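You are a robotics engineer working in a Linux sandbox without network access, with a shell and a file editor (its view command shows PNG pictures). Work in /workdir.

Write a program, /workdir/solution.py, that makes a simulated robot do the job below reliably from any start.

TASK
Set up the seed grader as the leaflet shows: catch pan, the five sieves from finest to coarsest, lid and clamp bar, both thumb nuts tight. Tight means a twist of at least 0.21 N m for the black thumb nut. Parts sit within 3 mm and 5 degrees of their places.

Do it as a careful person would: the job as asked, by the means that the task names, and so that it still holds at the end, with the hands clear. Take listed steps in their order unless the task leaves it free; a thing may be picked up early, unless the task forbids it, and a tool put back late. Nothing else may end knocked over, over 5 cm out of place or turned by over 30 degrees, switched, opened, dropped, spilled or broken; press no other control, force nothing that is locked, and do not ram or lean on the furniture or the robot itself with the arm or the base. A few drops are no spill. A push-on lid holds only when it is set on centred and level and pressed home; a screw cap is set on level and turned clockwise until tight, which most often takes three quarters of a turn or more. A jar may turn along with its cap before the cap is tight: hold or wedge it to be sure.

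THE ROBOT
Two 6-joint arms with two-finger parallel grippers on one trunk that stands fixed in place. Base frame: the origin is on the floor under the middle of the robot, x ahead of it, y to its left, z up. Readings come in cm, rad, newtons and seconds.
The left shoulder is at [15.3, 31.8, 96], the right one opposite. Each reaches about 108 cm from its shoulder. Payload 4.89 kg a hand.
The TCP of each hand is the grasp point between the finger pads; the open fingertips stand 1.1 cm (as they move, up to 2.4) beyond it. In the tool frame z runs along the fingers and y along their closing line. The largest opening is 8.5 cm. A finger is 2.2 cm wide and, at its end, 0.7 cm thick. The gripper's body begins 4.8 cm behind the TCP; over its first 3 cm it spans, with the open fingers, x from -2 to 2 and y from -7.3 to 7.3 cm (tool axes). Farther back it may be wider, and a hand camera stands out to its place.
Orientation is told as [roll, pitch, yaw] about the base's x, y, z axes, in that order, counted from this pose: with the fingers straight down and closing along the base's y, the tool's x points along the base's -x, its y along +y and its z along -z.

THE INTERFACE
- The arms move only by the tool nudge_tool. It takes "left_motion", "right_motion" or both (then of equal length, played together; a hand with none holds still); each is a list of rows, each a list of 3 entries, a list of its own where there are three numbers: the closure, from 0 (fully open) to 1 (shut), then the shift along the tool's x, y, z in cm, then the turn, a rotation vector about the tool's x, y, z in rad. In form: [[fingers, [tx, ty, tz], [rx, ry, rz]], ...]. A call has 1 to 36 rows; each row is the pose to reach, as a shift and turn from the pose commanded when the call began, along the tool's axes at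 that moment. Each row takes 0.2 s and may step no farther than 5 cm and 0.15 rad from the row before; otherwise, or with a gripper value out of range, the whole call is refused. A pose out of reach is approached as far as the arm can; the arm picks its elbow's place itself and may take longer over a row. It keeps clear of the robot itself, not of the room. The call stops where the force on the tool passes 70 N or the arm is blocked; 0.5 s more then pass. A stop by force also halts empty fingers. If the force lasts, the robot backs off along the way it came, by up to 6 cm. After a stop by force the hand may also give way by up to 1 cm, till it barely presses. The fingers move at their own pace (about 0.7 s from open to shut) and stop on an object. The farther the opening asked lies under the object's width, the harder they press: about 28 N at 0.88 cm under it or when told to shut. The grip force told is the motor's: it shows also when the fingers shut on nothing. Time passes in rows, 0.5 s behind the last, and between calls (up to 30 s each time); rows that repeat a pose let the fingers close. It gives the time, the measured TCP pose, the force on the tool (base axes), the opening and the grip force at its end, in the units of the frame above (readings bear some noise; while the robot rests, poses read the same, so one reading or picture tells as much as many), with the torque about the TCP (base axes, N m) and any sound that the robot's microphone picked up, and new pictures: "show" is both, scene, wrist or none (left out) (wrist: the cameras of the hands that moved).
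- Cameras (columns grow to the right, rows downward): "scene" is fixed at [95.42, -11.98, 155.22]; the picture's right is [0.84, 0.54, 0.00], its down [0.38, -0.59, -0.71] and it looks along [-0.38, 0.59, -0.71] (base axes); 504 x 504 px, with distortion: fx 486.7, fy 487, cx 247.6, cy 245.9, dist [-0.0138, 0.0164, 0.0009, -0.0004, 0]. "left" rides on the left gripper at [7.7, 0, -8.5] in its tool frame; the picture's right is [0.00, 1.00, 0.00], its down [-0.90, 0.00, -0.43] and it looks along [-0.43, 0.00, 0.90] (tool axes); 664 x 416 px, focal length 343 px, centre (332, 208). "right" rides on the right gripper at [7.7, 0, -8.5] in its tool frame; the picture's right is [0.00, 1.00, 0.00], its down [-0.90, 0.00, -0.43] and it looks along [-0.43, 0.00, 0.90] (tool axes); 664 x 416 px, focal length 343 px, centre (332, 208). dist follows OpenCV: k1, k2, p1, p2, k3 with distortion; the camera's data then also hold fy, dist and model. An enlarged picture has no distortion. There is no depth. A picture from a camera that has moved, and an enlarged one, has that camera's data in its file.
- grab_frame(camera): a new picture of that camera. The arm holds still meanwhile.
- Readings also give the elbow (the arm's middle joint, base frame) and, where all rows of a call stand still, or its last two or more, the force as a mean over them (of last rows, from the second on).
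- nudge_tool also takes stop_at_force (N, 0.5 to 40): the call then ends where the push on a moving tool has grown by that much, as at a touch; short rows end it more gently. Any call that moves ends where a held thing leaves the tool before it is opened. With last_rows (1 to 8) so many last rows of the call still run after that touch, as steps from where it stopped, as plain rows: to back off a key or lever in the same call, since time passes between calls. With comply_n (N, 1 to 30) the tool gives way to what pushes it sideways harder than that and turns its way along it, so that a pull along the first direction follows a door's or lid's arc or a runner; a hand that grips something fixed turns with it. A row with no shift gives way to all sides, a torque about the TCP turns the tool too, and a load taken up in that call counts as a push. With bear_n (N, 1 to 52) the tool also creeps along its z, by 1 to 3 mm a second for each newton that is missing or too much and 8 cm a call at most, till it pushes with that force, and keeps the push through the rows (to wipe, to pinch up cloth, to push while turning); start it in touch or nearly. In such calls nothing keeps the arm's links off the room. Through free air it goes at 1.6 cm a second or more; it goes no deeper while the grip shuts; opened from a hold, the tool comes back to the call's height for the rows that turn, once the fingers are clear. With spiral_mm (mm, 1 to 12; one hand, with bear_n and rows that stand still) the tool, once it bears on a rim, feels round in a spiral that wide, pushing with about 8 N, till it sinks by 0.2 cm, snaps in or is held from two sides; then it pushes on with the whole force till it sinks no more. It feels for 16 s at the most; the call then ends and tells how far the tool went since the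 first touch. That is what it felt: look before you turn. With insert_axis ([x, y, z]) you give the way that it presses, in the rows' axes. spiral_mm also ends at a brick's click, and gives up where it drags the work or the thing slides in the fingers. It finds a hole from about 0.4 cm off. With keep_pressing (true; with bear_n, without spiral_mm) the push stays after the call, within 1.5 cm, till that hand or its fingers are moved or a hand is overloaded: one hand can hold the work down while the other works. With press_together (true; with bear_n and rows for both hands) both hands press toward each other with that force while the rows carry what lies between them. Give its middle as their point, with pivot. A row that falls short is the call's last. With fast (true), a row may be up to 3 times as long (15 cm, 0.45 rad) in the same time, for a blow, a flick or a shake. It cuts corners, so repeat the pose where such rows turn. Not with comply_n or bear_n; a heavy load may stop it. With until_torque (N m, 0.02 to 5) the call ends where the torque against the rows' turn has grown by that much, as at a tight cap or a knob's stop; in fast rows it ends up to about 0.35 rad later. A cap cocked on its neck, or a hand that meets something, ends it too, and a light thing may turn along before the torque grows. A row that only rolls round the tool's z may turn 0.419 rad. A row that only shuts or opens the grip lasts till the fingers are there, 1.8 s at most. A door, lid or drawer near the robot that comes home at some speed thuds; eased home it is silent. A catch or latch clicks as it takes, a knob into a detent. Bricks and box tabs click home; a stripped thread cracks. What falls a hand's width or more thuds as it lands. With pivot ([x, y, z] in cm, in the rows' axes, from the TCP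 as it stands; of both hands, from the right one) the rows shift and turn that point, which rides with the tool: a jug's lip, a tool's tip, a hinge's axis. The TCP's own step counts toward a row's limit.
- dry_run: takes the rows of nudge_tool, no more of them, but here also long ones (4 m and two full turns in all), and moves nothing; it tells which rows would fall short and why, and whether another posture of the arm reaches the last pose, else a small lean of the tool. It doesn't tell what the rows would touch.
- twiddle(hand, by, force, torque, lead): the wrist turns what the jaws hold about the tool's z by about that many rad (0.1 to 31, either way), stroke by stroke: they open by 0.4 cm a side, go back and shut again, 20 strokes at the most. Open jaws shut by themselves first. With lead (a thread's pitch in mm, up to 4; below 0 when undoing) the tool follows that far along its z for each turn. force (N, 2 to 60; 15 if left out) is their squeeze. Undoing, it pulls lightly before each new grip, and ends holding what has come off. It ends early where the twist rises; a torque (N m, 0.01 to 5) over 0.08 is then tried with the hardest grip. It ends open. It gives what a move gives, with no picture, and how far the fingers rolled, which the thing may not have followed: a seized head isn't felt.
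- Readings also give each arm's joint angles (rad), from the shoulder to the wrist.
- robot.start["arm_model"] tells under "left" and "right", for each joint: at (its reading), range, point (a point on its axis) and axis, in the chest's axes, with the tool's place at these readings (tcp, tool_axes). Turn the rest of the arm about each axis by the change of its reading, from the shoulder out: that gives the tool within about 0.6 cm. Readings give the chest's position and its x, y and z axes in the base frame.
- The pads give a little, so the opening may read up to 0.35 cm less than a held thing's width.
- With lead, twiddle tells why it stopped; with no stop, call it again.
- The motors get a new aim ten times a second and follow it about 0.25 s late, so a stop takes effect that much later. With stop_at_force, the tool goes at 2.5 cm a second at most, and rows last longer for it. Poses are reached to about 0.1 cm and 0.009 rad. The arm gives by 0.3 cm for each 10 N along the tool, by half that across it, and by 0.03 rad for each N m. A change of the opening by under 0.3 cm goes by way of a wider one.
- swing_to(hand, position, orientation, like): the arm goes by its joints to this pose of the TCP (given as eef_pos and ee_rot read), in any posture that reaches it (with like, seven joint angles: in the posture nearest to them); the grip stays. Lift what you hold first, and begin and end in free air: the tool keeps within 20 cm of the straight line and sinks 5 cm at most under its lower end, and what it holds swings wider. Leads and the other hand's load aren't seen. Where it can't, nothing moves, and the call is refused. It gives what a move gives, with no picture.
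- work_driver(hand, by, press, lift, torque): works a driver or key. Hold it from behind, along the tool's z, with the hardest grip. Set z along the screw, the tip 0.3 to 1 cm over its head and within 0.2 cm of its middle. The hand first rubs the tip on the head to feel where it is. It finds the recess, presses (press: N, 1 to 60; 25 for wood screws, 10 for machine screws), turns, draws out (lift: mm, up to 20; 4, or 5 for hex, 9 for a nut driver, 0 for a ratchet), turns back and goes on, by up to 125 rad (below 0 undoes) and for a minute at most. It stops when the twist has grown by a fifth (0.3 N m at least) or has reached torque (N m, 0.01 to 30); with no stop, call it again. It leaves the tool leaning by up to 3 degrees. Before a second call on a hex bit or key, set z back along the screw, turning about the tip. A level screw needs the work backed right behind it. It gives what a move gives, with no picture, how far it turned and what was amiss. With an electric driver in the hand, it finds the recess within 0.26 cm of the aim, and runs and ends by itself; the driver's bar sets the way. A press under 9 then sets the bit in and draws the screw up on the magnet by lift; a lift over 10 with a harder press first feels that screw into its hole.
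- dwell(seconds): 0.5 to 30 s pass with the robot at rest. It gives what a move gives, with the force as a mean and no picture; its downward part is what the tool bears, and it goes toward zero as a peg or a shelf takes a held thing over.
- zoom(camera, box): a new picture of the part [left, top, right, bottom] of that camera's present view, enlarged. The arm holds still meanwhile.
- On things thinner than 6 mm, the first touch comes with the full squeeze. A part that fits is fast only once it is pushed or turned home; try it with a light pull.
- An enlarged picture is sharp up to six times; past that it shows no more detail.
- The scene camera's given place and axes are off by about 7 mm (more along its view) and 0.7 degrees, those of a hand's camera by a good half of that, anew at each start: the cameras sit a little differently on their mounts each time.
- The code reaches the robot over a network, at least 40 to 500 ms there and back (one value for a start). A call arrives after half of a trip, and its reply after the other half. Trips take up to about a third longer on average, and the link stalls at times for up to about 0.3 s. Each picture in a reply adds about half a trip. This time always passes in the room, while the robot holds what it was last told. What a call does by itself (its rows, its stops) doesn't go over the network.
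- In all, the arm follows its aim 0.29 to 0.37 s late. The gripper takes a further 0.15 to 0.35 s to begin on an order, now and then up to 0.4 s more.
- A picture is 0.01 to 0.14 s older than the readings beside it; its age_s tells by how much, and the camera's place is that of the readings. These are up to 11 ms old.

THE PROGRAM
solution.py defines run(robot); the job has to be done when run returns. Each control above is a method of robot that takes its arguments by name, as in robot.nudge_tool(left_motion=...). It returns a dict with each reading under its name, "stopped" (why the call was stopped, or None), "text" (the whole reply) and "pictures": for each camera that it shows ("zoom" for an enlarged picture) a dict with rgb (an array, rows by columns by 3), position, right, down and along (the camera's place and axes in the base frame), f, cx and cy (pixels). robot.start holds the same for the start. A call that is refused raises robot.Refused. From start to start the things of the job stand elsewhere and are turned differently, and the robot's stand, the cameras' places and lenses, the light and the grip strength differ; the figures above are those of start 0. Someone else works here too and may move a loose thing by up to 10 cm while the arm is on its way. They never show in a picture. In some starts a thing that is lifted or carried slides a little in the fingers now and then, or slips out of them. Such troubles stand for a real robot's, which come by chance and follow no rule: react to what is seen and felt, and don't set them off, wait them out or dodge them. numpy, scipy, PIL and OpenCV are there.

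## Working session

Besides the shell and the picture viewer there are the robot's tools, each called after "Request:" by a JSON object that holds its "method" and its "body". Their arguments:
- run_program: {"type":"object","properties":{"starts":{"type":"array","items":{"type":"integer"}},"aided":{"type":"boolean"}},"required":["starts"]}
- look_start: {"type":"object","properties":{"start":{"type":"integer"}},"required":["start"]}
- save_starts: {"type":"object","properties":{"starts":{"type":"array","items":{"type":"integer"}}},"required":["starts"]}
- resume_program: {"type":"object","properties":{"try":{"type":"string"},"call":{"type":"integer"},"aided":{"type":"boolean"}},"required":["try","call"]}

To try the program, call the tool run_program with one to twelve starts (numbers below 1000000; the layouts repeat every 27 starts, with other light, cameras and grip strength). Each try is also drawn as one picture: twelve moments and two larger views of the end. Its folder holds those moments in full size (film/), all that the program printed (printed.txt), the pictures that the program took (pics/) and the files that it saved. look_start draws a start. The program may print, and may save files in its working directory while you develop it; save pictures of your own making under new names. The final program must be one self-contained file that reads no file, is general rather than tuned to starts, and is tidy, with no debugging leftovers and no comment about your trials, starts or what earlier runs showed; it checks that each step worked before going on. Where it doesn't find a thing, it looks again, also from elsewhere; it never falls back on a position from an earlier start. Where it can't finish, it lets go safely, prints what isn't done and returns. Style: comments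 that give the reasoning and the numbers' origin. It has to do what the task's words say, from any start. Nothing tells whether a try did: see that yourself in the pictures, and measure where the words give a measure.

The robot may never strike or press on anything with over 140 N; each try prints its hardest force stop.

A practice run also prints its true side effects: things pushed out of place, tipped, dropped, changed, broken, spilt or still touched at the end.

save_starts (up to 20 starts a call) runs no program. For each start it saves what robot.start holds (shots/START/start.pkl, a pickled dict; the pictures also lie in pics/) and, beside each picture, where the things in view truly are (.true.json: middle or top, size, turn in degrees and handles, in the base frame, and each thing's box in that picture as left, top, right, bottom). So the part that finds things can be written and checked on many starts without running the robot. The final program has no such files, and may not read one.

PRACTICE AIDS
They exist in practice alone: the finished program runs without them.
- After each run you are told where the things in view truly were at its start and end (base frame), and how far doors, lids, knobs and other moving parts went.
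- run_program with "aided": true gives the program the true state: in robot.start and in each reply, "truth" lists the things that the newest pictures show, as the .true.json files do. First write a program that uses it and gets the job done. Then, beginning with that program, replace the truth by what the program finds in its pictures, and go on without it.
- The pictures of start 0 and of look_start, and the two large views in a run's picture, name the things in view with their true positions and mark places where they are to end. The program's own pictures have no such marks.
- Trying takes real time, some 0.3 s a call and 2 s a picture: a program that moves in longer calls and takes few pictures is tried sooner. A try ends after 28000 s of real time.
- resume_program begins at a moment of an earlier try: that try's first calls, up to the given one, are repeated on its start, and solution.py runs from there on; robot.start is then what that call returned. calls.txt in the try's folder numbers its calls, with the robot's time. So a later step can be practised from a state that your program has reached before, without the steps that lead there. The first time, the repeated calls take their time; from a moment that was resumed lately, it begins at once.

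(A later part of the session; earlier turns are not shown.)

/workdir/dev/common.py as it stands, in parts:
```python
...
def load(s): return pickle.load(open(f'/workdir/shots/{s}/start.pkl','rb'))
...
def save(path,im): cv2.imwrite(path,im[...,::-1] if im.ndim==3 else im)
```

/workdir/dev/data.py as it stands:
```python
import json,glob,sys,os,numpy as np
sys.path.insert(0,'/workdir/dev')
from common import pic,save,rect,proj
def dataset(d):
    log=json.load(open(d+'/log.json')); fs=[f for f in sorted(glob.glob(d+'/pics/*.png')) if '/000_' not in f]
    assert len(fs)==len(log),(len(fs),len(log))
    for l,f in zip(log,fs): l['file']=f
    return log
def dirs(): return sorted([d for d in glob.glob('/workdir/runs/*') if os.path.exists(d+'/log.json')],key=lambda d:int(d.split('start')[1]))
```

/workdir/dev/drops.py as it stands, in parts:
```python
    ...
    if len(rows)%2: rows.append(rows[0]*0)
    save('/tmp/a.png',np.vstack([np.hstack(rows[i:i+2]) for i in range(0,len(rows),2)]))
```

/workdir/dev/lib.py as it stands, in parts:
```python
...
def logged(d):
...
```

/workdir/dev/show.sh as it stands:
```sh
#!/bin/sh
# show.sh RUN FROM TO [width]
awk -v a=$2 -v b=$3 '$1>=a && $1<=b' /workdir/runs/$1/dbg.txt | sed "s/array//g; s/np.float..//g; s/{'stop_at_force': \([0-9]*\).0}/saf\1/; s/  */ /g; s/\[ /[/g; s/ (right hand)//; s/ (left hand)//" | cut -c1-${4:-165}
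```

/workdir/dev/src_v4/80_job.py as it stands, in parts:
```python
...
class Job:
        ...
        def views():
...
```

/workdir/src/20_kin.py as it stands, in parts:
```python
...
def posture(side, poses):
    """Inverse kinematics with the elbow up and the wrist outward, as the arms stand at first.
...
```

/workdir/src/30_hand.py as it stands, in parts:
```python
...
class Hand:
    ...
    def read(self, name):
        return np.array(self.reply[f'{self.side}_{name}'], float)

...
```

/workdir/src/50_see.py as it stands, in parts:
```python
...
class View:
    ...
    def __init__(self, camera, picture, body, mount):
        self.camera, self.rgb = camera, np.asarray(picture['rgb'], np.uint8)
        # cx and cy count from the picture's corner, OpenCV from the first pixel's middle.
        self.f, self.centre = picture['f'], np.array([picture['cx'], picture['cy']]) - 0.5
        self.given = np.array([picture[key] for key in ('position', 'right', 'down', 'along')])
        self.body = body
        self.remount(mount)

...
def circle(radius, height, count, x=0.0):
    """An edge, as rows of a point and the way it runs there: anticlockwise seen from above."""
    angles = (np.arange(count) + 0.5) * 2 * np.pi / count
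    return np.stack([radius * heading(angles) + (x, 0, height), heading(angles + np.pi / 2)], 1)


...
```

Request:
{"method": "run_program", "body": {"starts": [1,3,5,8,12,22], "aided": true}}

```text
start 1: the program ran to its end; ended at 2043 s after 800 calls; force stops 0; side effects: none; picture: runs/030_start1/film.png
truly, at the start (base frame, cm): seed grader stand middle [88.2, -5.0, 86.6], turned -78.0 degrees; catch pan middle [95.6, 16.3, 75.6], turned 164.0 degrees; blue sieve middle [87.5, -22.7, 75.6], turned -79.0 degrees; green sieve middle [84.5, 15.3, 75.6], turned 172.0 degrees; yellow sieve middle [70.6, -38.5, 75.6], turned 176.0 degrees; orange sieve middle [66.9, -5.2, 75.6], turned -159.0 degrees; red sieve middle [68.3, -27.1, 75.6], turned 12.0 degrees; white sieve lid middle [66.9, 9.2, 75.2], turned -14.0 degrees; clamp bar middle [76.2, 0.2, 74.6], turned -82.0 degrees; black thumb nut middle [95.8, -29.3, 74.9], turned -53.0 degrees; black thumb nut middle [67.5, -18.3, 74.9], turned 42.0 degrees; grey cage middle [77.5, 38.5, 76.1], turned -90.0 degrees; grey cage middle [84.0, 38.5, 76.1], turned -90.0 degrees; orange nozzle middle [75.5, 48.2, 76.8], turned -90.0 degrees; grey cage middle [90.5, 38.5, 76.1], turned -90.0 degrees
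truly, at the end (base frame, cm): seed grader stand middle [88.4, -4.9, 86.6], turned -78.0 degrees; catch pan middle [88.4, -5.0, 80.0], turned -145.0 degrees; blue sieve middle [88.4, -5.0, 82.6], turned 42.0 degrees; green sieve middle [88.3, -4.9, 85.2], turned 172.0 degrees; yellow sieve middle [88.3, -4.8, 87.8], turned 178.0 degrees; orange sieve middle [88.2, -4.8, 90.4], turned -139.0 degrees; red sieve middle [88.3, -4.9, 93.0], turned 14.0 degrees; white sieve lid middle [88.4, -4.9, 95.2], turned 16.0 degrees; clamp bar middle [88.3, -4.8, 97.2], turned 102.0 degrees; black thumb nut middle [87.1, 1.2, 98.7], turned -30.0 degrees; black thumb nut middle [89.7, -11.0, 98.7], turned 0.0 degrees
Mishap: the blue sieve slipped out of the fingers.
Mishap: the blue sieve slipped out of the fingers.
Mishap: the orange sieve slipped out of the fingers.
Mishap: the lid slipped out of the fingers.
Mishap: the lid has slid too far in the fingers.
Mishap: the clamp bar slipped out of the fingers.
Mishap: the clamp bar slipped out of the fingers.
Mishap: the first nut slipped out of the fingers.
The grader is set up and both nuts are tight.
stock 10 [88.18 -4.96] 101.7 cat:l-10* cat:r0 blu:r0 ! <1/0> blu:r0 slid0.55 ! <2/0> blu:r0 gre:l-4* gre:r-2 yel:r-4 ora:r-8 ! <1/0> ora:r-8 red:r-10 slid0.48 lid:r-12 ! <9/10> <1/0> lid:l25 slid0.64 ! <3/0> lid:l25 cla:l30 ! <1/0> cla:r0~ cla:l35 ! <2/0> cla:l35 fir:r20 ! <2/0> fir:r20 sec:r-12 T97.79/11 T97.79/4 | fitted 10 cpu 179 MB 312

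start 3: the program ran to its end; ended at 1162 s after 466 calls; force stops 0; side effects: none; picture: runs/030_start3/film.png
truly, at the start (base frame, cm): seed grader stand middle [84.9, -8.6, 86.6], turned -100.0 degrees; catch pan middle [76.4, 19.3, 75.6], turned 128.0 degrees; blue sieve middle [88.7, -27.7, 75.6], turned -85.0 degrees; green sieve middle [90.7, 25.7, 75.6], turned 10.0 degrees; yellow sieve middle [96.4, -39.8, 75.6], turned -173.0 degrees; orange sieve middle [92.7, 9.1, 75.6], turned 93.0 degrees; red sieve middle [80.0, -42.5, 75.6], turned -36.0 degrees; white sieve lid middle [69.9, 4.9, 75.2], turned -119.0 degrees; clamp bar middle [67.4, -11.9, 74.6], turned 68.0 degrees; black thumb nut middle [82.3, 9.5, 74.9], turned 115.0 degrees; black thumb nut middle [78.8, -31.4, 74.9], turned 84.0 degrees; grey cage middle [77.5, 38.5, 76.1], turned -90.0 degrees
truly, at the end (base frame, cm): 
Mishap: the red sieve slipped out of the fingers.
Mishap: the clamp bar slipped out of the fingers.
Mishap: the first nut slipped out of the fingers.
Mishap: the fingers did not get round the first nut.
Mishap: the fingers did not get round the first nut.
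Mishap: the first nut is not in sight.
Mishap: the fingers did not get round the first nut.
Mishap: the fingers did not get round the first nut.
Not done: the first nut is not in place.
Not done: the second nut is not in place.
Not done: the first nut is not tight.
Not done: the second nut is not tight.
stock 10 [84.86 -8.56] 79.8 cat:l0* cat:l0* cat:r0 blu:r0 gre:l0* gre:r0 yel:r-2 ora:l-8* ora:r0 red:r0 ! <1/0> red:r0 lid:r-2 cla:r-8 ! <0/0> cla:r-10 (10) fir:r-16 ! <6/180> fir:r-12 ! <0/None> fir:r-12 ! <4/180> fir:r-12 ! <4/180> fir:r-12 ! <5/180> fir:r-12 ! | fitted 8 cpu 161 MB 295

start 5: the program ran to its end; ended at 1685 s after 606 calls; force stops 0; side effects: none; picture: runs/030_start5/film.png
truly, at the start (base frame, cm): seed grader stand middle [84.6, -13.8, 86.6], turned 97.0 degrees; catch pan middle [78.9, 1.7, 75.6], turned 3.0 degrees; blue sieve middle [93.9, -43.6, 75.6], turned 142.0 degrees; green sieve middle [92.0, 10.8, 75.6], turned -21.0 degrees; yellow sieve middle [71.4, -45.5, 75.6], turned 109.0 degrees; orange sieve middle [74.6, 13.8, 75.6], turned 76.0 degrees; red sieve middle [70.6, -19.1, 75.6], turned 69.0 degrees; white sieve lid middle [66.3, -4.0, 75.2], turned -58.0 degrees; clamp bar middle [80.9, -30.9, 74.6], turned -153.0 degrees; black thumb nut middle [67.3, -33.0, 74.9], turned -57.0 degrees; black thumb nut middle [96.7, -23.4, 74.9], turned -85.0 degrees
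truly, at the end (base frame, cm): seed grader stand middle [84.6, -13.7, 86.6], turned 97.0 degrees; catch pan middle [84.6, -13.8, 80.0], turned 5.0 degrees; blue sieve middle [84.7, -13.8, 82.6], turned 141.0 degrees; green sieve middle [84.6, -13.7, 85.2], turned -25.0 degrees; yellow sieve middle [84.7, -13.7, 87.8], turned 108.0 degrees; orange sieve middle [84.7, -13.8, 90.4], turned -41.0 degrees; red sieve middle [84.7, -13.7, 93.0], turned 136.0 degrees; white sieve lid middle [84.8, -13.7, 95.2], turned 80.0 degrees; clamp bar middle [84.6, -13.7, 97.2], turned -83.0 degrees; black thumb nut middle [85.4, -19.9, 98.7], turned -158.0 degrees; black thumb nut middle [83.8, -7.6, 98.7], turned -132.0 degrees; black end cap middle [67.5, 46.5, 74.9], turned -90.0 degrees
Mishap: the orange sieve slipped out of the fingers.
Mishap: the right arm was short of its goal.
Mishap: the right arm was short of its goal.
Mishap: the lid slipped out of the fingers.
Mishap: the right arm was stopped in row 16 (right hand): the arm was blocked (forearm on something outside); the commanded pose is now the measured one.
Mishap: the second nut slipped out of the fingers.
The grader is set up and both nuts are tight.
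stock 10 [ 84.64 -13.83] 97.4 cat:r0 blu:r0 gre:l-6* gre:r0 yel:r0 ora:r0 ! <1/0> ora:r0 red:r0 ! ! <7/0> red:r0 lid:r0 ! <1/0> lid:r0 cla:r0 slid0.19 fir:r30 ! <7/0> fir:r-4 (14) sec:r0 ! <2/0> sec:r0 T97.79/4 T97.80/11 | fitted 10 cpu 129 MB 305

start 8: the program ran to its end; ended at 2165 s after 696 calls; force stops 0; side effects: none; picture: runs/030_start8/film.png
truly, at the start (base frame, cm): seed grader stand middle [86.7, -10.0, 86.6], turned -96.0 degrees; catch pan middle [79.7, 8.7, 75.6], turned -68.0 degrees; blue sieve middle [70.8, -31.7, 75.6], turned 86.0 degrees; green sieve middle [85.2, 21.6, 75.6], turned 48.0 degrees; yellow sieve middle [90.4, -39.0, 75.6], turned -118.0 degrees; orange sieve middle [92.2, 7.8, 75.6], turned -114.0 degrees; red sieve middle [89.8, -27.7, 75.6], turned 98.0 degrees; white sieve lid middle [73.4, -3.0, 75.2], turned 171.0 degrees; clamp bar middle [74.2, -17.0, 74.6], turned -91.0 degrees; black thumb nut middle [68.3, -11.6, 74.9], turned 64.0 degrees; black thumb nut middle [70.2, 5.7, 74.9], turned -126.0 degrees
truly, at the end (base frame, cm): seed grader stand middle [86.7, -10.0, 86.6], turned -96.0 degrees; catch pan middle [86.7, -10.0, 80.0], turned -67.0 degrees; blue sieve middle [86.6, -10.0, 82.6], turned 83.0 degrees; green sieve middle [86.7, -10.0, 85.2], turned 133.0 degrees; yellow sieve middle [86.7, -10.0, 87.8], turned -119.0 degrees; orange sieve middle [86.7, -10.1, 90.4], turned -113.0 degrees; red sieve middle [86.7, -10.1, 93.0], turned 97.0 degrees; white sieve lid middle [86.7, -10.0, 95.2], turned 144.0 degrees; clamp bar middle [86.7, -10.0, 97.2], turned -96.0 degrees; black thumb nut middle [87.4, -3.8, 98.7], turned -5.0 degrees; black thumb nut middle [86.1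, -16.2, 98.7], turned -155.0 degrees
Mishap: the green sieve slipped out of the fingers.
Mishap: the lid slipped out of the fingers.
Mishap: the clamp bar slipped out of the fingers.
Mishap: the first nut slipped out of the fingers.
Mishap: the first nut is not in sight.
Mishap: the first nut is not in sight.
Mishap: the first nut is not in sight.
Mishap: the fingers did not get round the first nut.
The grader is set up and both nuts are tight.
stock 10 [ 86.79 -10.04] 83.8 cat:r0 blu:r0 gre:l0* ! <2/0> gre:r-2 gre:l0* gre:r0 yel:r0 ora:l-8* ora:r-4 red:r-2 lid:r-4 ! <0/0> <1/0> lid:r-4 cla:r-8 ! <9/0> cla:r-8 fir:r-14 ! <13/180> fir:r-14 ! <13/180> fir:r-14 ! <8/180> fir:r-14 ! <1/0> ! <178/180> slid0.58 <1/0> fir:r-14 sec:r-2 T97.79/6 T97.80/11 | fitted 10 cpu 179 MB 359

start 12: the program ran to its end; ended at 3079 s after 895 calls; force stops 0; side effects: sieve nut on the floor; picture: runs/030_start12/film.png
truly, at the start (base frame, cm): seed grader stand middle [67.9, 59.7, 86.6], turned 113.0 degrees; catch pan middle [47.1, 65.8, 75.6], turned -14.0 degrees; blue sieve middle [67.0, 38.0, 75.6], turned 75.0 degrees; green sieve middle [37.1, 78.8, 75.6], turned -130.0 degrees; yellow sieve middle [79.0, 44.7, 75.6], turned 109.0 degrees; orange sieve middle [46.5, 86.5, 75.6], turned 27.0 degrees; red sieve middle [75.6, 27.8, 75.6], turned 179.0 degrees; white sieve lid middle [29.7, 69.9, 75.2], turned -109.0 degrees; clamp bar middle [51.2, 47.9, 74.6], turned 95.0 degrees; black thumb nut middle [89.5, 55.7, 74.9], turned -161.0 degrees; black thumb nut middle [58.5, 32.9, 74.9], turned 171.0 degrees; orange nozzle middle [15.8, 91.0, 76.8], turned -45.0 degrees; grey cage middle [24.0, 85.6, 76.1], turned -45.0 degrees; grey cage middle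 [28.6, 90.2, 76.1], turned -45.0 degrees; orange nozzle middle [12.7, 94.0, 76.8], turned -45.0 degrees; orange nozzle middle [9.7, 97.1, 76.8], turned -45.0 degrees
truly, at the end (base frame, cm): seed grader stand middle [67.8, 59.7, 86.6], turned 113.0 degrees; catch pan middle [67.8, 59.8, 80.0], turned -21.0 degrees; blue sieve middle [67.8, 59.8, 82.6], turned -11.0 degrees; green sieve middle [67.9, 59.7, 85.2], turned -129.0 degrees; yellow sieve middle [67.8, 59.8, 87.8], turned 81.0 degrees; orange sieve middle [67.8, 59.7, 90.4], turned 22.0 degrees; red sieve middle [67.8, 59.7, 93.0], turned -179.0 degrees; white sieve lid middle [67.8, 59.8, 95.2], turned -142.0 degrees; clamp bar middle [67.9, 59.8, 97.2], turned 113.0 degrees; black thumb nut middle [65.4, 65.4, 99.5], turned -84.0 degrees; black thumb nut middle [50.9, 26.3, 0.9], turned -129.0 degrees
Mishap: the blue sieve slipped out of the fingers.
Mishap: the yellow sieve slipped out of the fingers.
Mishap: the lid slipped out of the fingers.
Mishap: the clamp bar slipped out of the fingers.
Mishap: the first nut slipped out of the fingers.
Mishap: the first nut has slid too far in the fingers.
Mishap: the second nut is not in sight.
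Mishap: the second nut is nowhere to be seen.
Mishap: the second nut is nowhere to be seen.
Mishap: the second nut is nowhere to be seen.
Mishap: the second nut is nowhere to be seen.
Mishap: the second nut is nowhere to be seen.
Not done: the second nut is not in place.
Not done: the first nut is not tight.
Not done: the second nut is not tight.
stock 10 [67.81 59.78] 112.8 cat:l0 blu:l0 ! <46/46> <4/0> blu:l0 gre:l0 yel:l-10* ! <2/0> yel:l0 ora:l0 red:l0 lid:l2 ! <1/0> lid:l0 cla:l0 ! <5/0> cla:l0 (10) fir:l4 ! <5/0> fir:l0 slid0.71 ! <3/0> fir:l0 sec:l0 ! . . . . . . . . . . . . . . ! . . . . . . . . . . . . . . ! . . . . . . . . . . . . . . ! . . . . . . . . . . . . . . ! . . . . . . . . . . . . . . ! | fitted 9 cpu 816 MB 283

start 22: the program ran to its end; ended at 1045 s after 414 calls; force stops 0; side effects: none; picture: runs/030_start22/film.png
truly, at the start (base frame, cm): seed grader stand middle [78.0, 50.3, 86.6], turned -120.0 degrees; catch pan middle [48.6, 65.9, 75.6], turned -103.0 degrees; blue sieve middle [92.9, 39.7, 75.6], turned -75.0 degrees; green sieve middle [60.8, 83.0, 75.6], turned 165.0 degrees; yellow sieve middle [97.1, 26.0, 75.6], turned -109.0 degrees; orange sieve middle [67.3, 64.0, 75.6], turned -150.0 degrees; red sieve middle [79.9, 30.9, 75.6], turned -53.0 degrees; white sieve lid middle [47.3, 43.7, 75.2], turned -59.0 degrees; clamp bar middle [62.5, 41.8, 74.6], turned -49.0 degrees; black thumb nut middle [82.8, 17.0, 74.9], turned 146.0 degrees; black thumb nut middle [61.8, 33.3, 74.9], turned 64.0 degrees; grey cage middle [34.6, 75.0, 76.1], turned -45.0 degrees; grey cage middle [39.2, 79.5, 76.1], turned -45.0 degrees; grey cage middle [43.8, 84.1, 76.1], turned -45.0 degrees; orange nozzle middle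 [26.4, 80.4, 76.8], turned -45.0 degrees; orange nozzle middle [23.3, 83.4, 76.8], turned -45.0 degrees
truly, at the end (base frame, cm): seed grader stand middle [78.0, 50.3, 86.6], turned -120.0 degrees; catch pan middle [78.0, 50.3, 80.0], turned -72.0 degrees; blue sieve middle [78.0, 50.3, 82.6], turned 122.0 degrees; green sieve middle [78.0, 50.3, 85.2], turned 164.0 degrees; yellow sieve middle [77.9, 50.3, 87.8], turned -82.0 degrees; orange sieve middle [77.9, 50.3, 90.4], turned -78.0 degrees; red sieve middle [78.0, 50.3, 93.0], turned -56.0 degrees; white sieve lid middle [78.1, 50.3, 95.2], turned -53.0 degrees; clamp bar middle [86.4, 57.6, 74.6], turned -46.0 degrees; black thumb nut middle [82.8, 17.0, 74.9], turned 146.0 degrees; black thumb nut middle [61.8, 33.3, 74.9], turned 64.0 degrees
Mishap: the catch pan slipped out of the fingers.
Mishap: the hand caught on something as it rose from the catch pan's place.
Mishap: the orange sieve slipped out of the fingers.
Mishap: the lid slipped out of the fingers.
Mishap: the clamp bar slipped out of the fingers.
Mishap: no hand can get at the clamp bar.
Mishap: no hand can get at the clamp bar.
Mishap: no hand can get at the clamp bar.
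Mishap: no hand can get at the clamp bar.
Mishap: no hand can get at the clamp bar.
Not done: the clamp bar is not in place.
Not done: the first nut is not in place.
Not done: the second nut is not in place.
Not done: the first nut is not tight.
Not done: the second nut is not tight.
stock 10 [78.11 50.32] 60.4 cat:l0 ! . <62/63> ! slid0.53 slid0.60 <1/0> cat:l0 (5) blu:l45* slid0.33 slid0.39 blu:l0 gre:l0 yel:l-12* yel:l2 ora:l0 ! <3/0> ora:l0 red:l-4 lid:l0 lid:l0 ! <13/14> <1/0> lid:l0 cla:l0 ! <4/0> ! ! ! ! ! | fitted 7 cpu 152 MB 297
```

```bash
cd /workdir; grep -n TROUBLE runs/030_start5/dbg.txt | cut -c1-80; n=$(grep -m1 "TROUBLE the orange" runs/030_start5/dbg.txt | cut -d' ' -f1); dev/show.sh 030_start5 $((n-7)) $((n+3)) 130; n=$(grep -m1 "short of" runs/030_start5/dbg.txt | cut -d' ' -f1); dev/show.sh 030_start5 $((n-4)) $((n+8)) 150;  n=$(grep -m1 "blocked" runs/030_start5/dbg.txt | cut -d' ' -f1); dev/show.sh 030_start5 $((n-4)) $((n+2)) 150
```

```text
153:157 TROUBLE the orange sieve slipped out of the fingers
200:206 TROUBLE the right arm was short of its goal
202:207 TROUBLE the right arm was short of its goal
265:270 TROUBLE the lid slipped out of the fingers
341:344 TROUBLE the right arm was stopped in row 16 (right hand): the arm was bl
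411:413 TROUBLE the second nut slipped out of the fingers
150 TAKE orange sieve True (([-0.01, -0.12, -0.03]), (0.77))
151 r t 438.5 17 [74.58 13.62 82.89 0. 0. -0.59] e [-0.02 -0.06 0.06] F [0.8 0.8 -0.6] T [0.01 0.01 0.04] g 7.8 saf7 
152 r t 441.8 12 [74.48 5.98 83.14 0. 0.28 -1.17] e [0.02 0.02 0.06] F [-0.2 -0.4 -0.4] T [-0.03 -0.05 -0.03] g 7.8 
153 LOAD orange sieve [0. 0. 0.] 0.0 sup [0.77 0.76 0.76] TRUE-est (([-0.08, 0.09, -0.03]), 16)
154 r t 447.4 21 [77.4 3.5 82.38 0. 0.99 -2.08] e [-0. 0.05 0.03] F [-0.7 0.7 -0.6] T [0.01 0.02 0. ] g 7.8 
155 LOAD orange sieve [0. 0. 0.] 0.0 sup [0.68 0.69 0.71] TRUE-est (([-0. , 0.09, 0.06]), 56)
156 r t 449.5 1 [77.39 3.5 82.37 0. 0.99 -2.08] e [-0.01 0.03 0.01] F [-0.5 -0.2 0.2] T [0.01 -0.03 -0.03] g 8.52 
157 r t 451.9 8 [77.42 3.51 85.34 0. 0.99 -2.08] e [0.02 0.04 -0.02] F [0.9 -0.2 1. ] T [0.05 -0.03 0.01] g 8.52 {'stop_at_force':
157 TROUBLE the orange sieve slipped out of the fingers
159 r t 461.3 38 [43.97 -42.01 111.94 -0. 0. -0. ] e [-0.03 -0.01 -0.06] F [0.3 -0.6 0.3] T [-0.03 0. 0.02] g 8.52 
202 r t 579.8 15 [75.87 -10.78 103.09 0. -0.01 0.58] e [-0.1 0.03 -0.18] F [0.5 0.1 -0.1] T [-0.01 0.05 0. ] g 7.74 
203 LOAD red sieve [0. 0. 0.] 0.0 sup [0.72 0.71 0.71] TRUE-est (([-0.11, 0.03, -0.07]), 0)
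204 r t 582.4 6 [83.13 -7.6 103.34 0. -0.01 0.58] e [-0.15 -0.05 0.07] F [1.1 -0.2 0. ] T [-0.03 0.02 -0.01] g 7.74 
205 LOAD red sieve [0. 0. 0.] 0.0 sup [0.71 0.71 0.7 ] TRUE-est (([-0.07, 0.03, -0.02]), 0)
206 r t 585.6 5 [83.13 -7.68 98.94 -0.01 -0.03 0.58] e [0. 0. 0.] F [-9. -4.3 50.2] T [-0.04 -0.25 -0.02] g 7.74 
206 TROUBLE the right arm was short of its goal
207 r t 587.3 3 [83.89 -7.87 99.47 -0. -0.02 0.63] e [0. 0. 0.] F [-0.2 0.5 0.3] T [-0.02 0. 0.01] g 7.74 
207 TROUBLE the right arm was short of its goal
208 r t 588.9 3 [83.67 -7.83 103.12 0.01 -0.04 0.66] e [0.2 0.09 0.09] F [0.5 -0.1 -0.1] T [0. 0.02 -0.02] g 7.74 
209 LOAD red sieve [0. 0. 0.] 0.0 sup [0.29 0.33 0.24] TRUE-est (([-0.61, 0.08, 2.29]), 18)
210 r t 591.6 7 [75.35 -0.41 102.84 0.01 -0. 0.63] e [0.02 0.31 0.12] F [0.4 0.7 -0.5] T [0.01 -0.02 -0.01] g 7.74 
211 LOAD red sieve [0. 0. 0.] 0.0 sup [0.26 0.3 0.28] TRUE-est (([-0.58, 0.03, 2.28]), 16)
212 r t 596.0 15 [82.27 3.4 78.66 0.01 -0. 0.64] e [0.06 0.02 -0.06] F [-0.3 -0.3 -0.9] T [-0.01 -0.03 0.01] g 7.65 
213 LOAD red sieve [0. 0. 0.] 0.0 sup [0.24 0.31 0.26] TRUE-est (([-0.54, 0.12, 2.26]), 16)
214 r t 602.4 24 [82.1 3.42 75.44 0. -0. 0.63] e [-0.12 0.04 0. ] F [0. 0.6 1.6] T [-0.01 -0.02 0.02] g 7.65 saf4 stopped in row 24: the force on the 
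340 r t 931.7 17 [96.65 -23.46 77.02 0. 0.52 -1.67] e [-0.01 -0.02 0.01] F [-0.2 0.7 -0.1] T [0.01 0.05 -0.01] g 4.64 saf4 
341 r t 934.1 1 [96.64 -23.47 77. 0. 0.52 -1.67] e [-0.01 -0.02 -0.01] F [-0.3 -0.6 -1. ] T [-0.03 0. -0.03] g 3.13 
342 TAKE first nut True (([-0.02, 0.04, 0.03]), (0.77))
343 r t 938.8 17 [96.72 -23.3 83.61 0.01 0.52 -1.67] e [0.06 0.14 0.1 ] F [0.5 -0.1 0.2] T [-0.01 0.01 0.01] g 3.13 saf7 
344 r t 942.7 16 [85.89 -32.69 83.14 -0.01 1.32 -2.08] e [0. 0. 0.] F [0.5 0.4 -0.5] T [-0.05 -0.05 0. ] g 3.13 stopped in row 16: the arm was blocked
344 TROUBLE the right arm was stopped in row 16: the arm was blocked (forearm on something outside); the commanded pose is now the measured one
345 r t 945.9 11 [87.4 -33.66 79.31 0. 0.52 -2.06] e [0.12 -0.05 -0.1 ] F [0.2 0.3 0.6] T [0.01 0. 0.01] g 3.13 ['the right forearm leant on something
346 LOAD first nut [0. 0. 0.] 0.0 sup [0.78 0.78 0.83] TRUE-est (([0.01, -0.02, -0.06]), 0)
```

```bash
cd /workdir; python3 - <<'E'
import json
L=json.load(open('runs/030_start12/views.json')); last=None
for l in L:
    c=[t['centre'] for t in l['truth'] or [] if 'thumb nut' in t['name'] and t['centre'][1]<38]
    if c: 
        if c!=last: print(prev if last else '',l['n'],c)
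        last=c; prev=l['n']
E
n=$(grep -m1 "PLAN second" runs/030_start12/dbg.txt | cut -d' ' -f1); dev/show.sh 030_start12 $((n-1)) $((n+8)) 150; ls runs/030_start5; head -c 600 runs/030_start5/calls.txt
```

```text
 3 [[58.5, 32.9, 74.9]]
150 155 [[50.9, 26.3, 0.9]]
417 l t 1068.7 6 [68.51 61.18 110.14 0. -0.01 1.05] e [-0.04 0.11 0.03] F [0. 0. -0.2] T [-0.02 0.02 0.01] g 4.58 
418 SEAT first nut True [-0.03 -0.01 0. ] [0.76 0.75] true [-0. -0.1 0. ] 0 stand [0. 0.] 0.0 true-now (([-0.01, -0.08]), (0.2))
418 PLAN second nut left 0 0.0 0.0 None
419 l t 1075.0 23 [58.44 32.91 83.28 0. 0. 1.02] e [0. 0. -0.07] F [-0.1 1. 0.2] T [0.03 -0.02 0. ] g 4.58 
420 notice {}
420 TROUBLE the second nut is not in sight
421 l t 1080.7 19 [43.92 41.93 111.99 0. 0. -0. ] e [-0.08 -0.07 -0.01] F [-0.1 0.1 0.1] T [0.03 0.02 0. ] g 4.58 
425 notice {}
425 notice {}
425 notice {}
425 notice {}
426 l t 1090.4 11 [56.72 32.89 104.22 0. 0. -0. ] e [0.04 -0.02 0.02] F [0.1 0.2 -0.4] T [0.02 -0.03 -0.01] g 4.58 
calls.txt
dbg.txt
film
film.png
pics
printed.txt
solution.py
views.json
1 5.8 s nudge_tool
2 8.3 s nudge_tool
3 8.5 s grab_frame
4 8.9 s zoom
5 9.2 s zoom
6 9.5 s zoom
7 9.9 s zoom
8 20.1 s nudge_tool
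9 20.4 s grab_frame
10 27.6 s nudge_tool
11 27.8 s grab_frame
12 33.9 s nudge_tool
13 34.2 s grab_frame
14 42.8 s nudge_tool
15 43.0 s grab_frame
16 51.2 s nudge_tool
17 56.5 s nudge_tool
18 56.7 s grab_frame
19 65.6 s nudge_tool
20 71.7 s nudge_tool
21 71.9 s grab_frame
22 78.9 s nudge_tool
23 79.1 s grab_frame
24 85.1 s nudge_tool
25 85.3 s grab_frame
26 90.5 s nudge_tool
27 96.6 s nudge_tool
28 99.5 s nudge_tool
29 99.7 s grab_frame
30 107.1 s nudge_tool
31 111.8 
```

```bash
cd /workdir; dev/show.sh 030_start12 144 155 130; cat > /tmp/t.py <<'E'
exec(open('/workdir/dev/lib.py').read())
for side,p in (('right',[85.89,-32.69,83.14,-0.01,1.32,-2.08]),):
    a=posture(side,np.array(p)); print(a.joints[0],a.spare,a.roll)
E
python3 /tmp/t.py; grep "^345 " runs/030_start5/dbg.txt | cut -c130-400; python3 - <<'E'
import json
L=json.load(open('/workdir/runs/030_start12/views.json'))
for l in L:
    if 140<l['n']<175: print(l['n'],l['cam'],[(t['name'][:7],t['centre'],t['tilt']) for t in l['truth'] if 'yellow s' in t['name'] or 'thumb' in t['name']])
E
```

```text
144 l t 404.3 17 [78.8 44.8 82.93 0. -0.17 0.55] e [-0.17 0.07 -0.04] F [0.3 0.4 -0.1] T [0. 0. -0.02] g 7.76 saf7 
145 l t 408.5 16 [71.41 40.09 83.02 0.01 1.05 0.52] e [0.06 -0.03 0.02] F [0.5 -0.4 -0.8] T [0.01 0. 0.03] g 7.76 
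146 LOAD yellow sieve [0. 0. 0.] 0.0 sup [0.74 0.74 0.72] TRUE-est (([0. , -0.12, -0. ]), 70)
147 l t 411.2 5 [67.75 40.23 87.52 0. 1.17 0.58] e [0.03 -0.01 0.03] F [0.2 0.1 -0.1] T [-0.02 -0.03 0.03] g 7.76 
148 LOAD yellow sieve [0. 0. 0.] 0.0 sup [0.79 0.75 0.78] TRUE-est (([-0.02, -0.08, -0.01]), 77)
149 l t 413.3 2 [67.65 40.63 87.39 0. 1.17 0.64] e [-0.01 -0.08 0. ] F [-0.3 0.8 0. ] T [0.02 -0.02 -0.02] g 7.76 
150 LOAD yellow sieve [0. 0. 0.] 0.0 sup [0.79 0.82 0.74] TRUE-est (([0.06, -0.08, 0.02]), 77)
151 l t 415.6 1 [67.65 40.62 87.39 0. 1.17 0.64] e [-0. -0.07 0. ] F [-0.2 0.4 0.6] T [-0.02 0. -0.02] g 8.52 ['heard: thud']
152 l t 418.2 8 [67.73 40.76 90.33 0. 1.17 0.64] e [0.08 0.07 -0.06] F [0. -0.1 0.3] T [0.02 0. -0.01] g 8.52 {'stop_at_force': 7}
152 TROUBLE the yellow sieve slipped out of the fingers
153 l t 419.6 2 [67.69 40.31 90.42 0. 1.17 0.58] e [-0.06 0.05 -0.04] F [0. 0.4 -0.5] T [-0.01 0.03 0.01] g 8.52 
154 l t 425.0 22 [44. 41.97 112.06 0. 0. 0. ] e [0. -0.03 0.06] F [-0.3 0. 0.4] T [0.01 -0.02 0.01] g 8.52 
[[ 40.88 -54.99 116.52]
 [ 61.8  -62.78  84.3 ]
 [ 61.1  -64.65  84.3 ]
 [ 66.48 -50.22  84.3 ]
 [ 64.84 -49.61  83.33]
 [ 75.49 -53.58  89.63]
 [ 79.31 -44.77  86.66]] [21.02] [-2.1]
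  ['the right forearm leant on something, up to 9 N']
143 left [('yellow ', [79.0, 44.7, 75.6], 0), ('black t', [89.5, 55.7, 74.9], 0), ('black t', [58.5, 32.9, 74.9], 0)]
146 left [('yellow ', [70.6, 39.6, 82.7], 70), ('black t', [89.5, 55.7, 74.9], 0), ('black t', [58.5, 32.9, 74.9], 0)]
148 left [('yellow ', [66.9, 39.7, 87.3], 77), ('black t', [89.5, 55.7, 74.9], 0), ('black t', [58.5, 32.9, 74.9], 0)]
150 left [('yellow ', [66.9, 40.1, 87.2], 77), ('black t', [89.5, 55.7, 74.9], 0), ('black t', [58.5, 32.9, 74.9], 0)]
155 scene [('yellow ', [64.0, 37.9, 75.6], 0), ('black t', [89.5, 55.7, 74.9], 0), ('black t', [50.9, 26.3, 0.9], 0)]
156 scene [('yellow ', [64.0, 37.9, 75.6], 0), ('black t', [89.5, 55.7, 74.9], 0), ('black t', [50.9, 26.3, 0.9], 0)]
157 scene [('yellow ', [64.0, 37.9, 75.6], 0), ('black t', [89.5, 55.7, 74.9], 0), ('black t', [50.9, 26.3, 0.9], 0)]
158 scene [('yellow ', [64.0, 37.9, 75.6], 0), ('black t', [89.5, 55.7, 74.9], 0), ('black t', [50.9, 26.3, 0.9], 0)]
160 left [('yellow ', [64.0, 37.9, 75.6], 0), ('black t', [89.5, 55.7, 74.9], 0), ('black t', [50.9, 26.3, 0.9], 0)]
162 left [('yellow ', [64.0, 37.9, 75.6], 0), ('black t', [89.5, 55.7, 74.9], 0), ('black t', [50.9, 26.3, 0.9], 0)]
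165 left [('yellow ', [64.0, 37.9, 75.6], 0), ('black t', [89.5, 55.7, 74.9], 0), ('black t', [50.9, 26.3, 0.9], 0)]
167 left [('yellow ', [64.0, 37.9, 75.6], 0), ('black t', [89.5, 55.7, 74.9], 0), ('black t', [50.9, 26.3, 0.9], 0)]
170 left [('yellow ', [64.0, 37.9, 75.6], 0), ('black t', [89.5, 55.7, 74.9], 0), ('black t', [50.9, 26.3, 0.9], 0)]
173 left [('yellow ', [63.9, 37.9, 75.6], 0), ('black t', [89.5, 55.7, 74.9], 0), ('black t', [50.9, 26.3, 0.9], 0)]
```

```bash
cd /workdir; grep -c -E "leant|blocked" runs/*/dbg.txt | grep -v ":0"; grep -ohE "\['[^]]*\]" runs/02[1-9]*/dbg.txt runs/030*/dbg.txt | sed 's/[-0-9.]\+/N/g' | cut -c1-90 | sort | uniq -c | sort -rn | head; cat > /tmp/t.py <<'E'
exec(open('/workdir/dev/lib.py').read())
L=logged('/workdir/runs/030_start5'); P=np.array([62,-68,80.]); out=[]
for l in L:
    if l['n']>200 and l['cam']!='right': continue
    d=json.load(open(l['file'].replace('.png','.json'))); q=P-d['position']; z=q@d['along']
    u,v=q@d['right']/z*d['f']+d['cx'],q@d['down']/z*d['f']+d['cy']
    if z>0 and 30<u<2*d['cx']-30 and 20<v<1.5*d['cy']: out.append((l['n'],l['cam'],int(u),int(v),l['file'],d['position']))
print([(o[:4],np.round(o[5])) for o in out])
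ims=[]
for o in out[::max(1,len(out)//4)][:4]:
    im=pic(o[4])['rgb']; cv2.circle(im,o[2:4],5,(255,0,255),2); ims.append(cv2.resize(im,(664,416)))
while len(ims)<4: ims.append(ims[0]*0)
save('/tmp/a.png',np.vstack([np.hstack(ims[:2]),np.hstack(ims[2:])]))
E
python3 /tmp/t.py | cut -c1-900
```

```text
runs/029_start0/dbg.txt:3
runs/030_start22/dbg.txt:4
runs/030_start5/dbg.txt:3
     56 ['left hand out of reach, approached as far as the arm can: row N (row N: joint N at its e
     33 ['right hand out of reach, approached as far as the arm can: row N (row N: joint N at its 
     26 ['heard: thud']
     23 ['the right tool went since the first touch: [N, N, N]
     12 ['right hand out of reach, approached as far as the arm can: row N (row N: the arm would m
      7 ['the left forearm leant on something, up to N N']
      7 ['heard: thud, thud']
      2 ['the right forearm leant on something, up to N N']
      1 ['right hand out of reach, approached as far as the arm can: row N (row N: joint N, N at i
      1 ['heard: thud, thud, thud']
[((23, 'left', 51, 232), array([ 55., -19., 117.]))]
```

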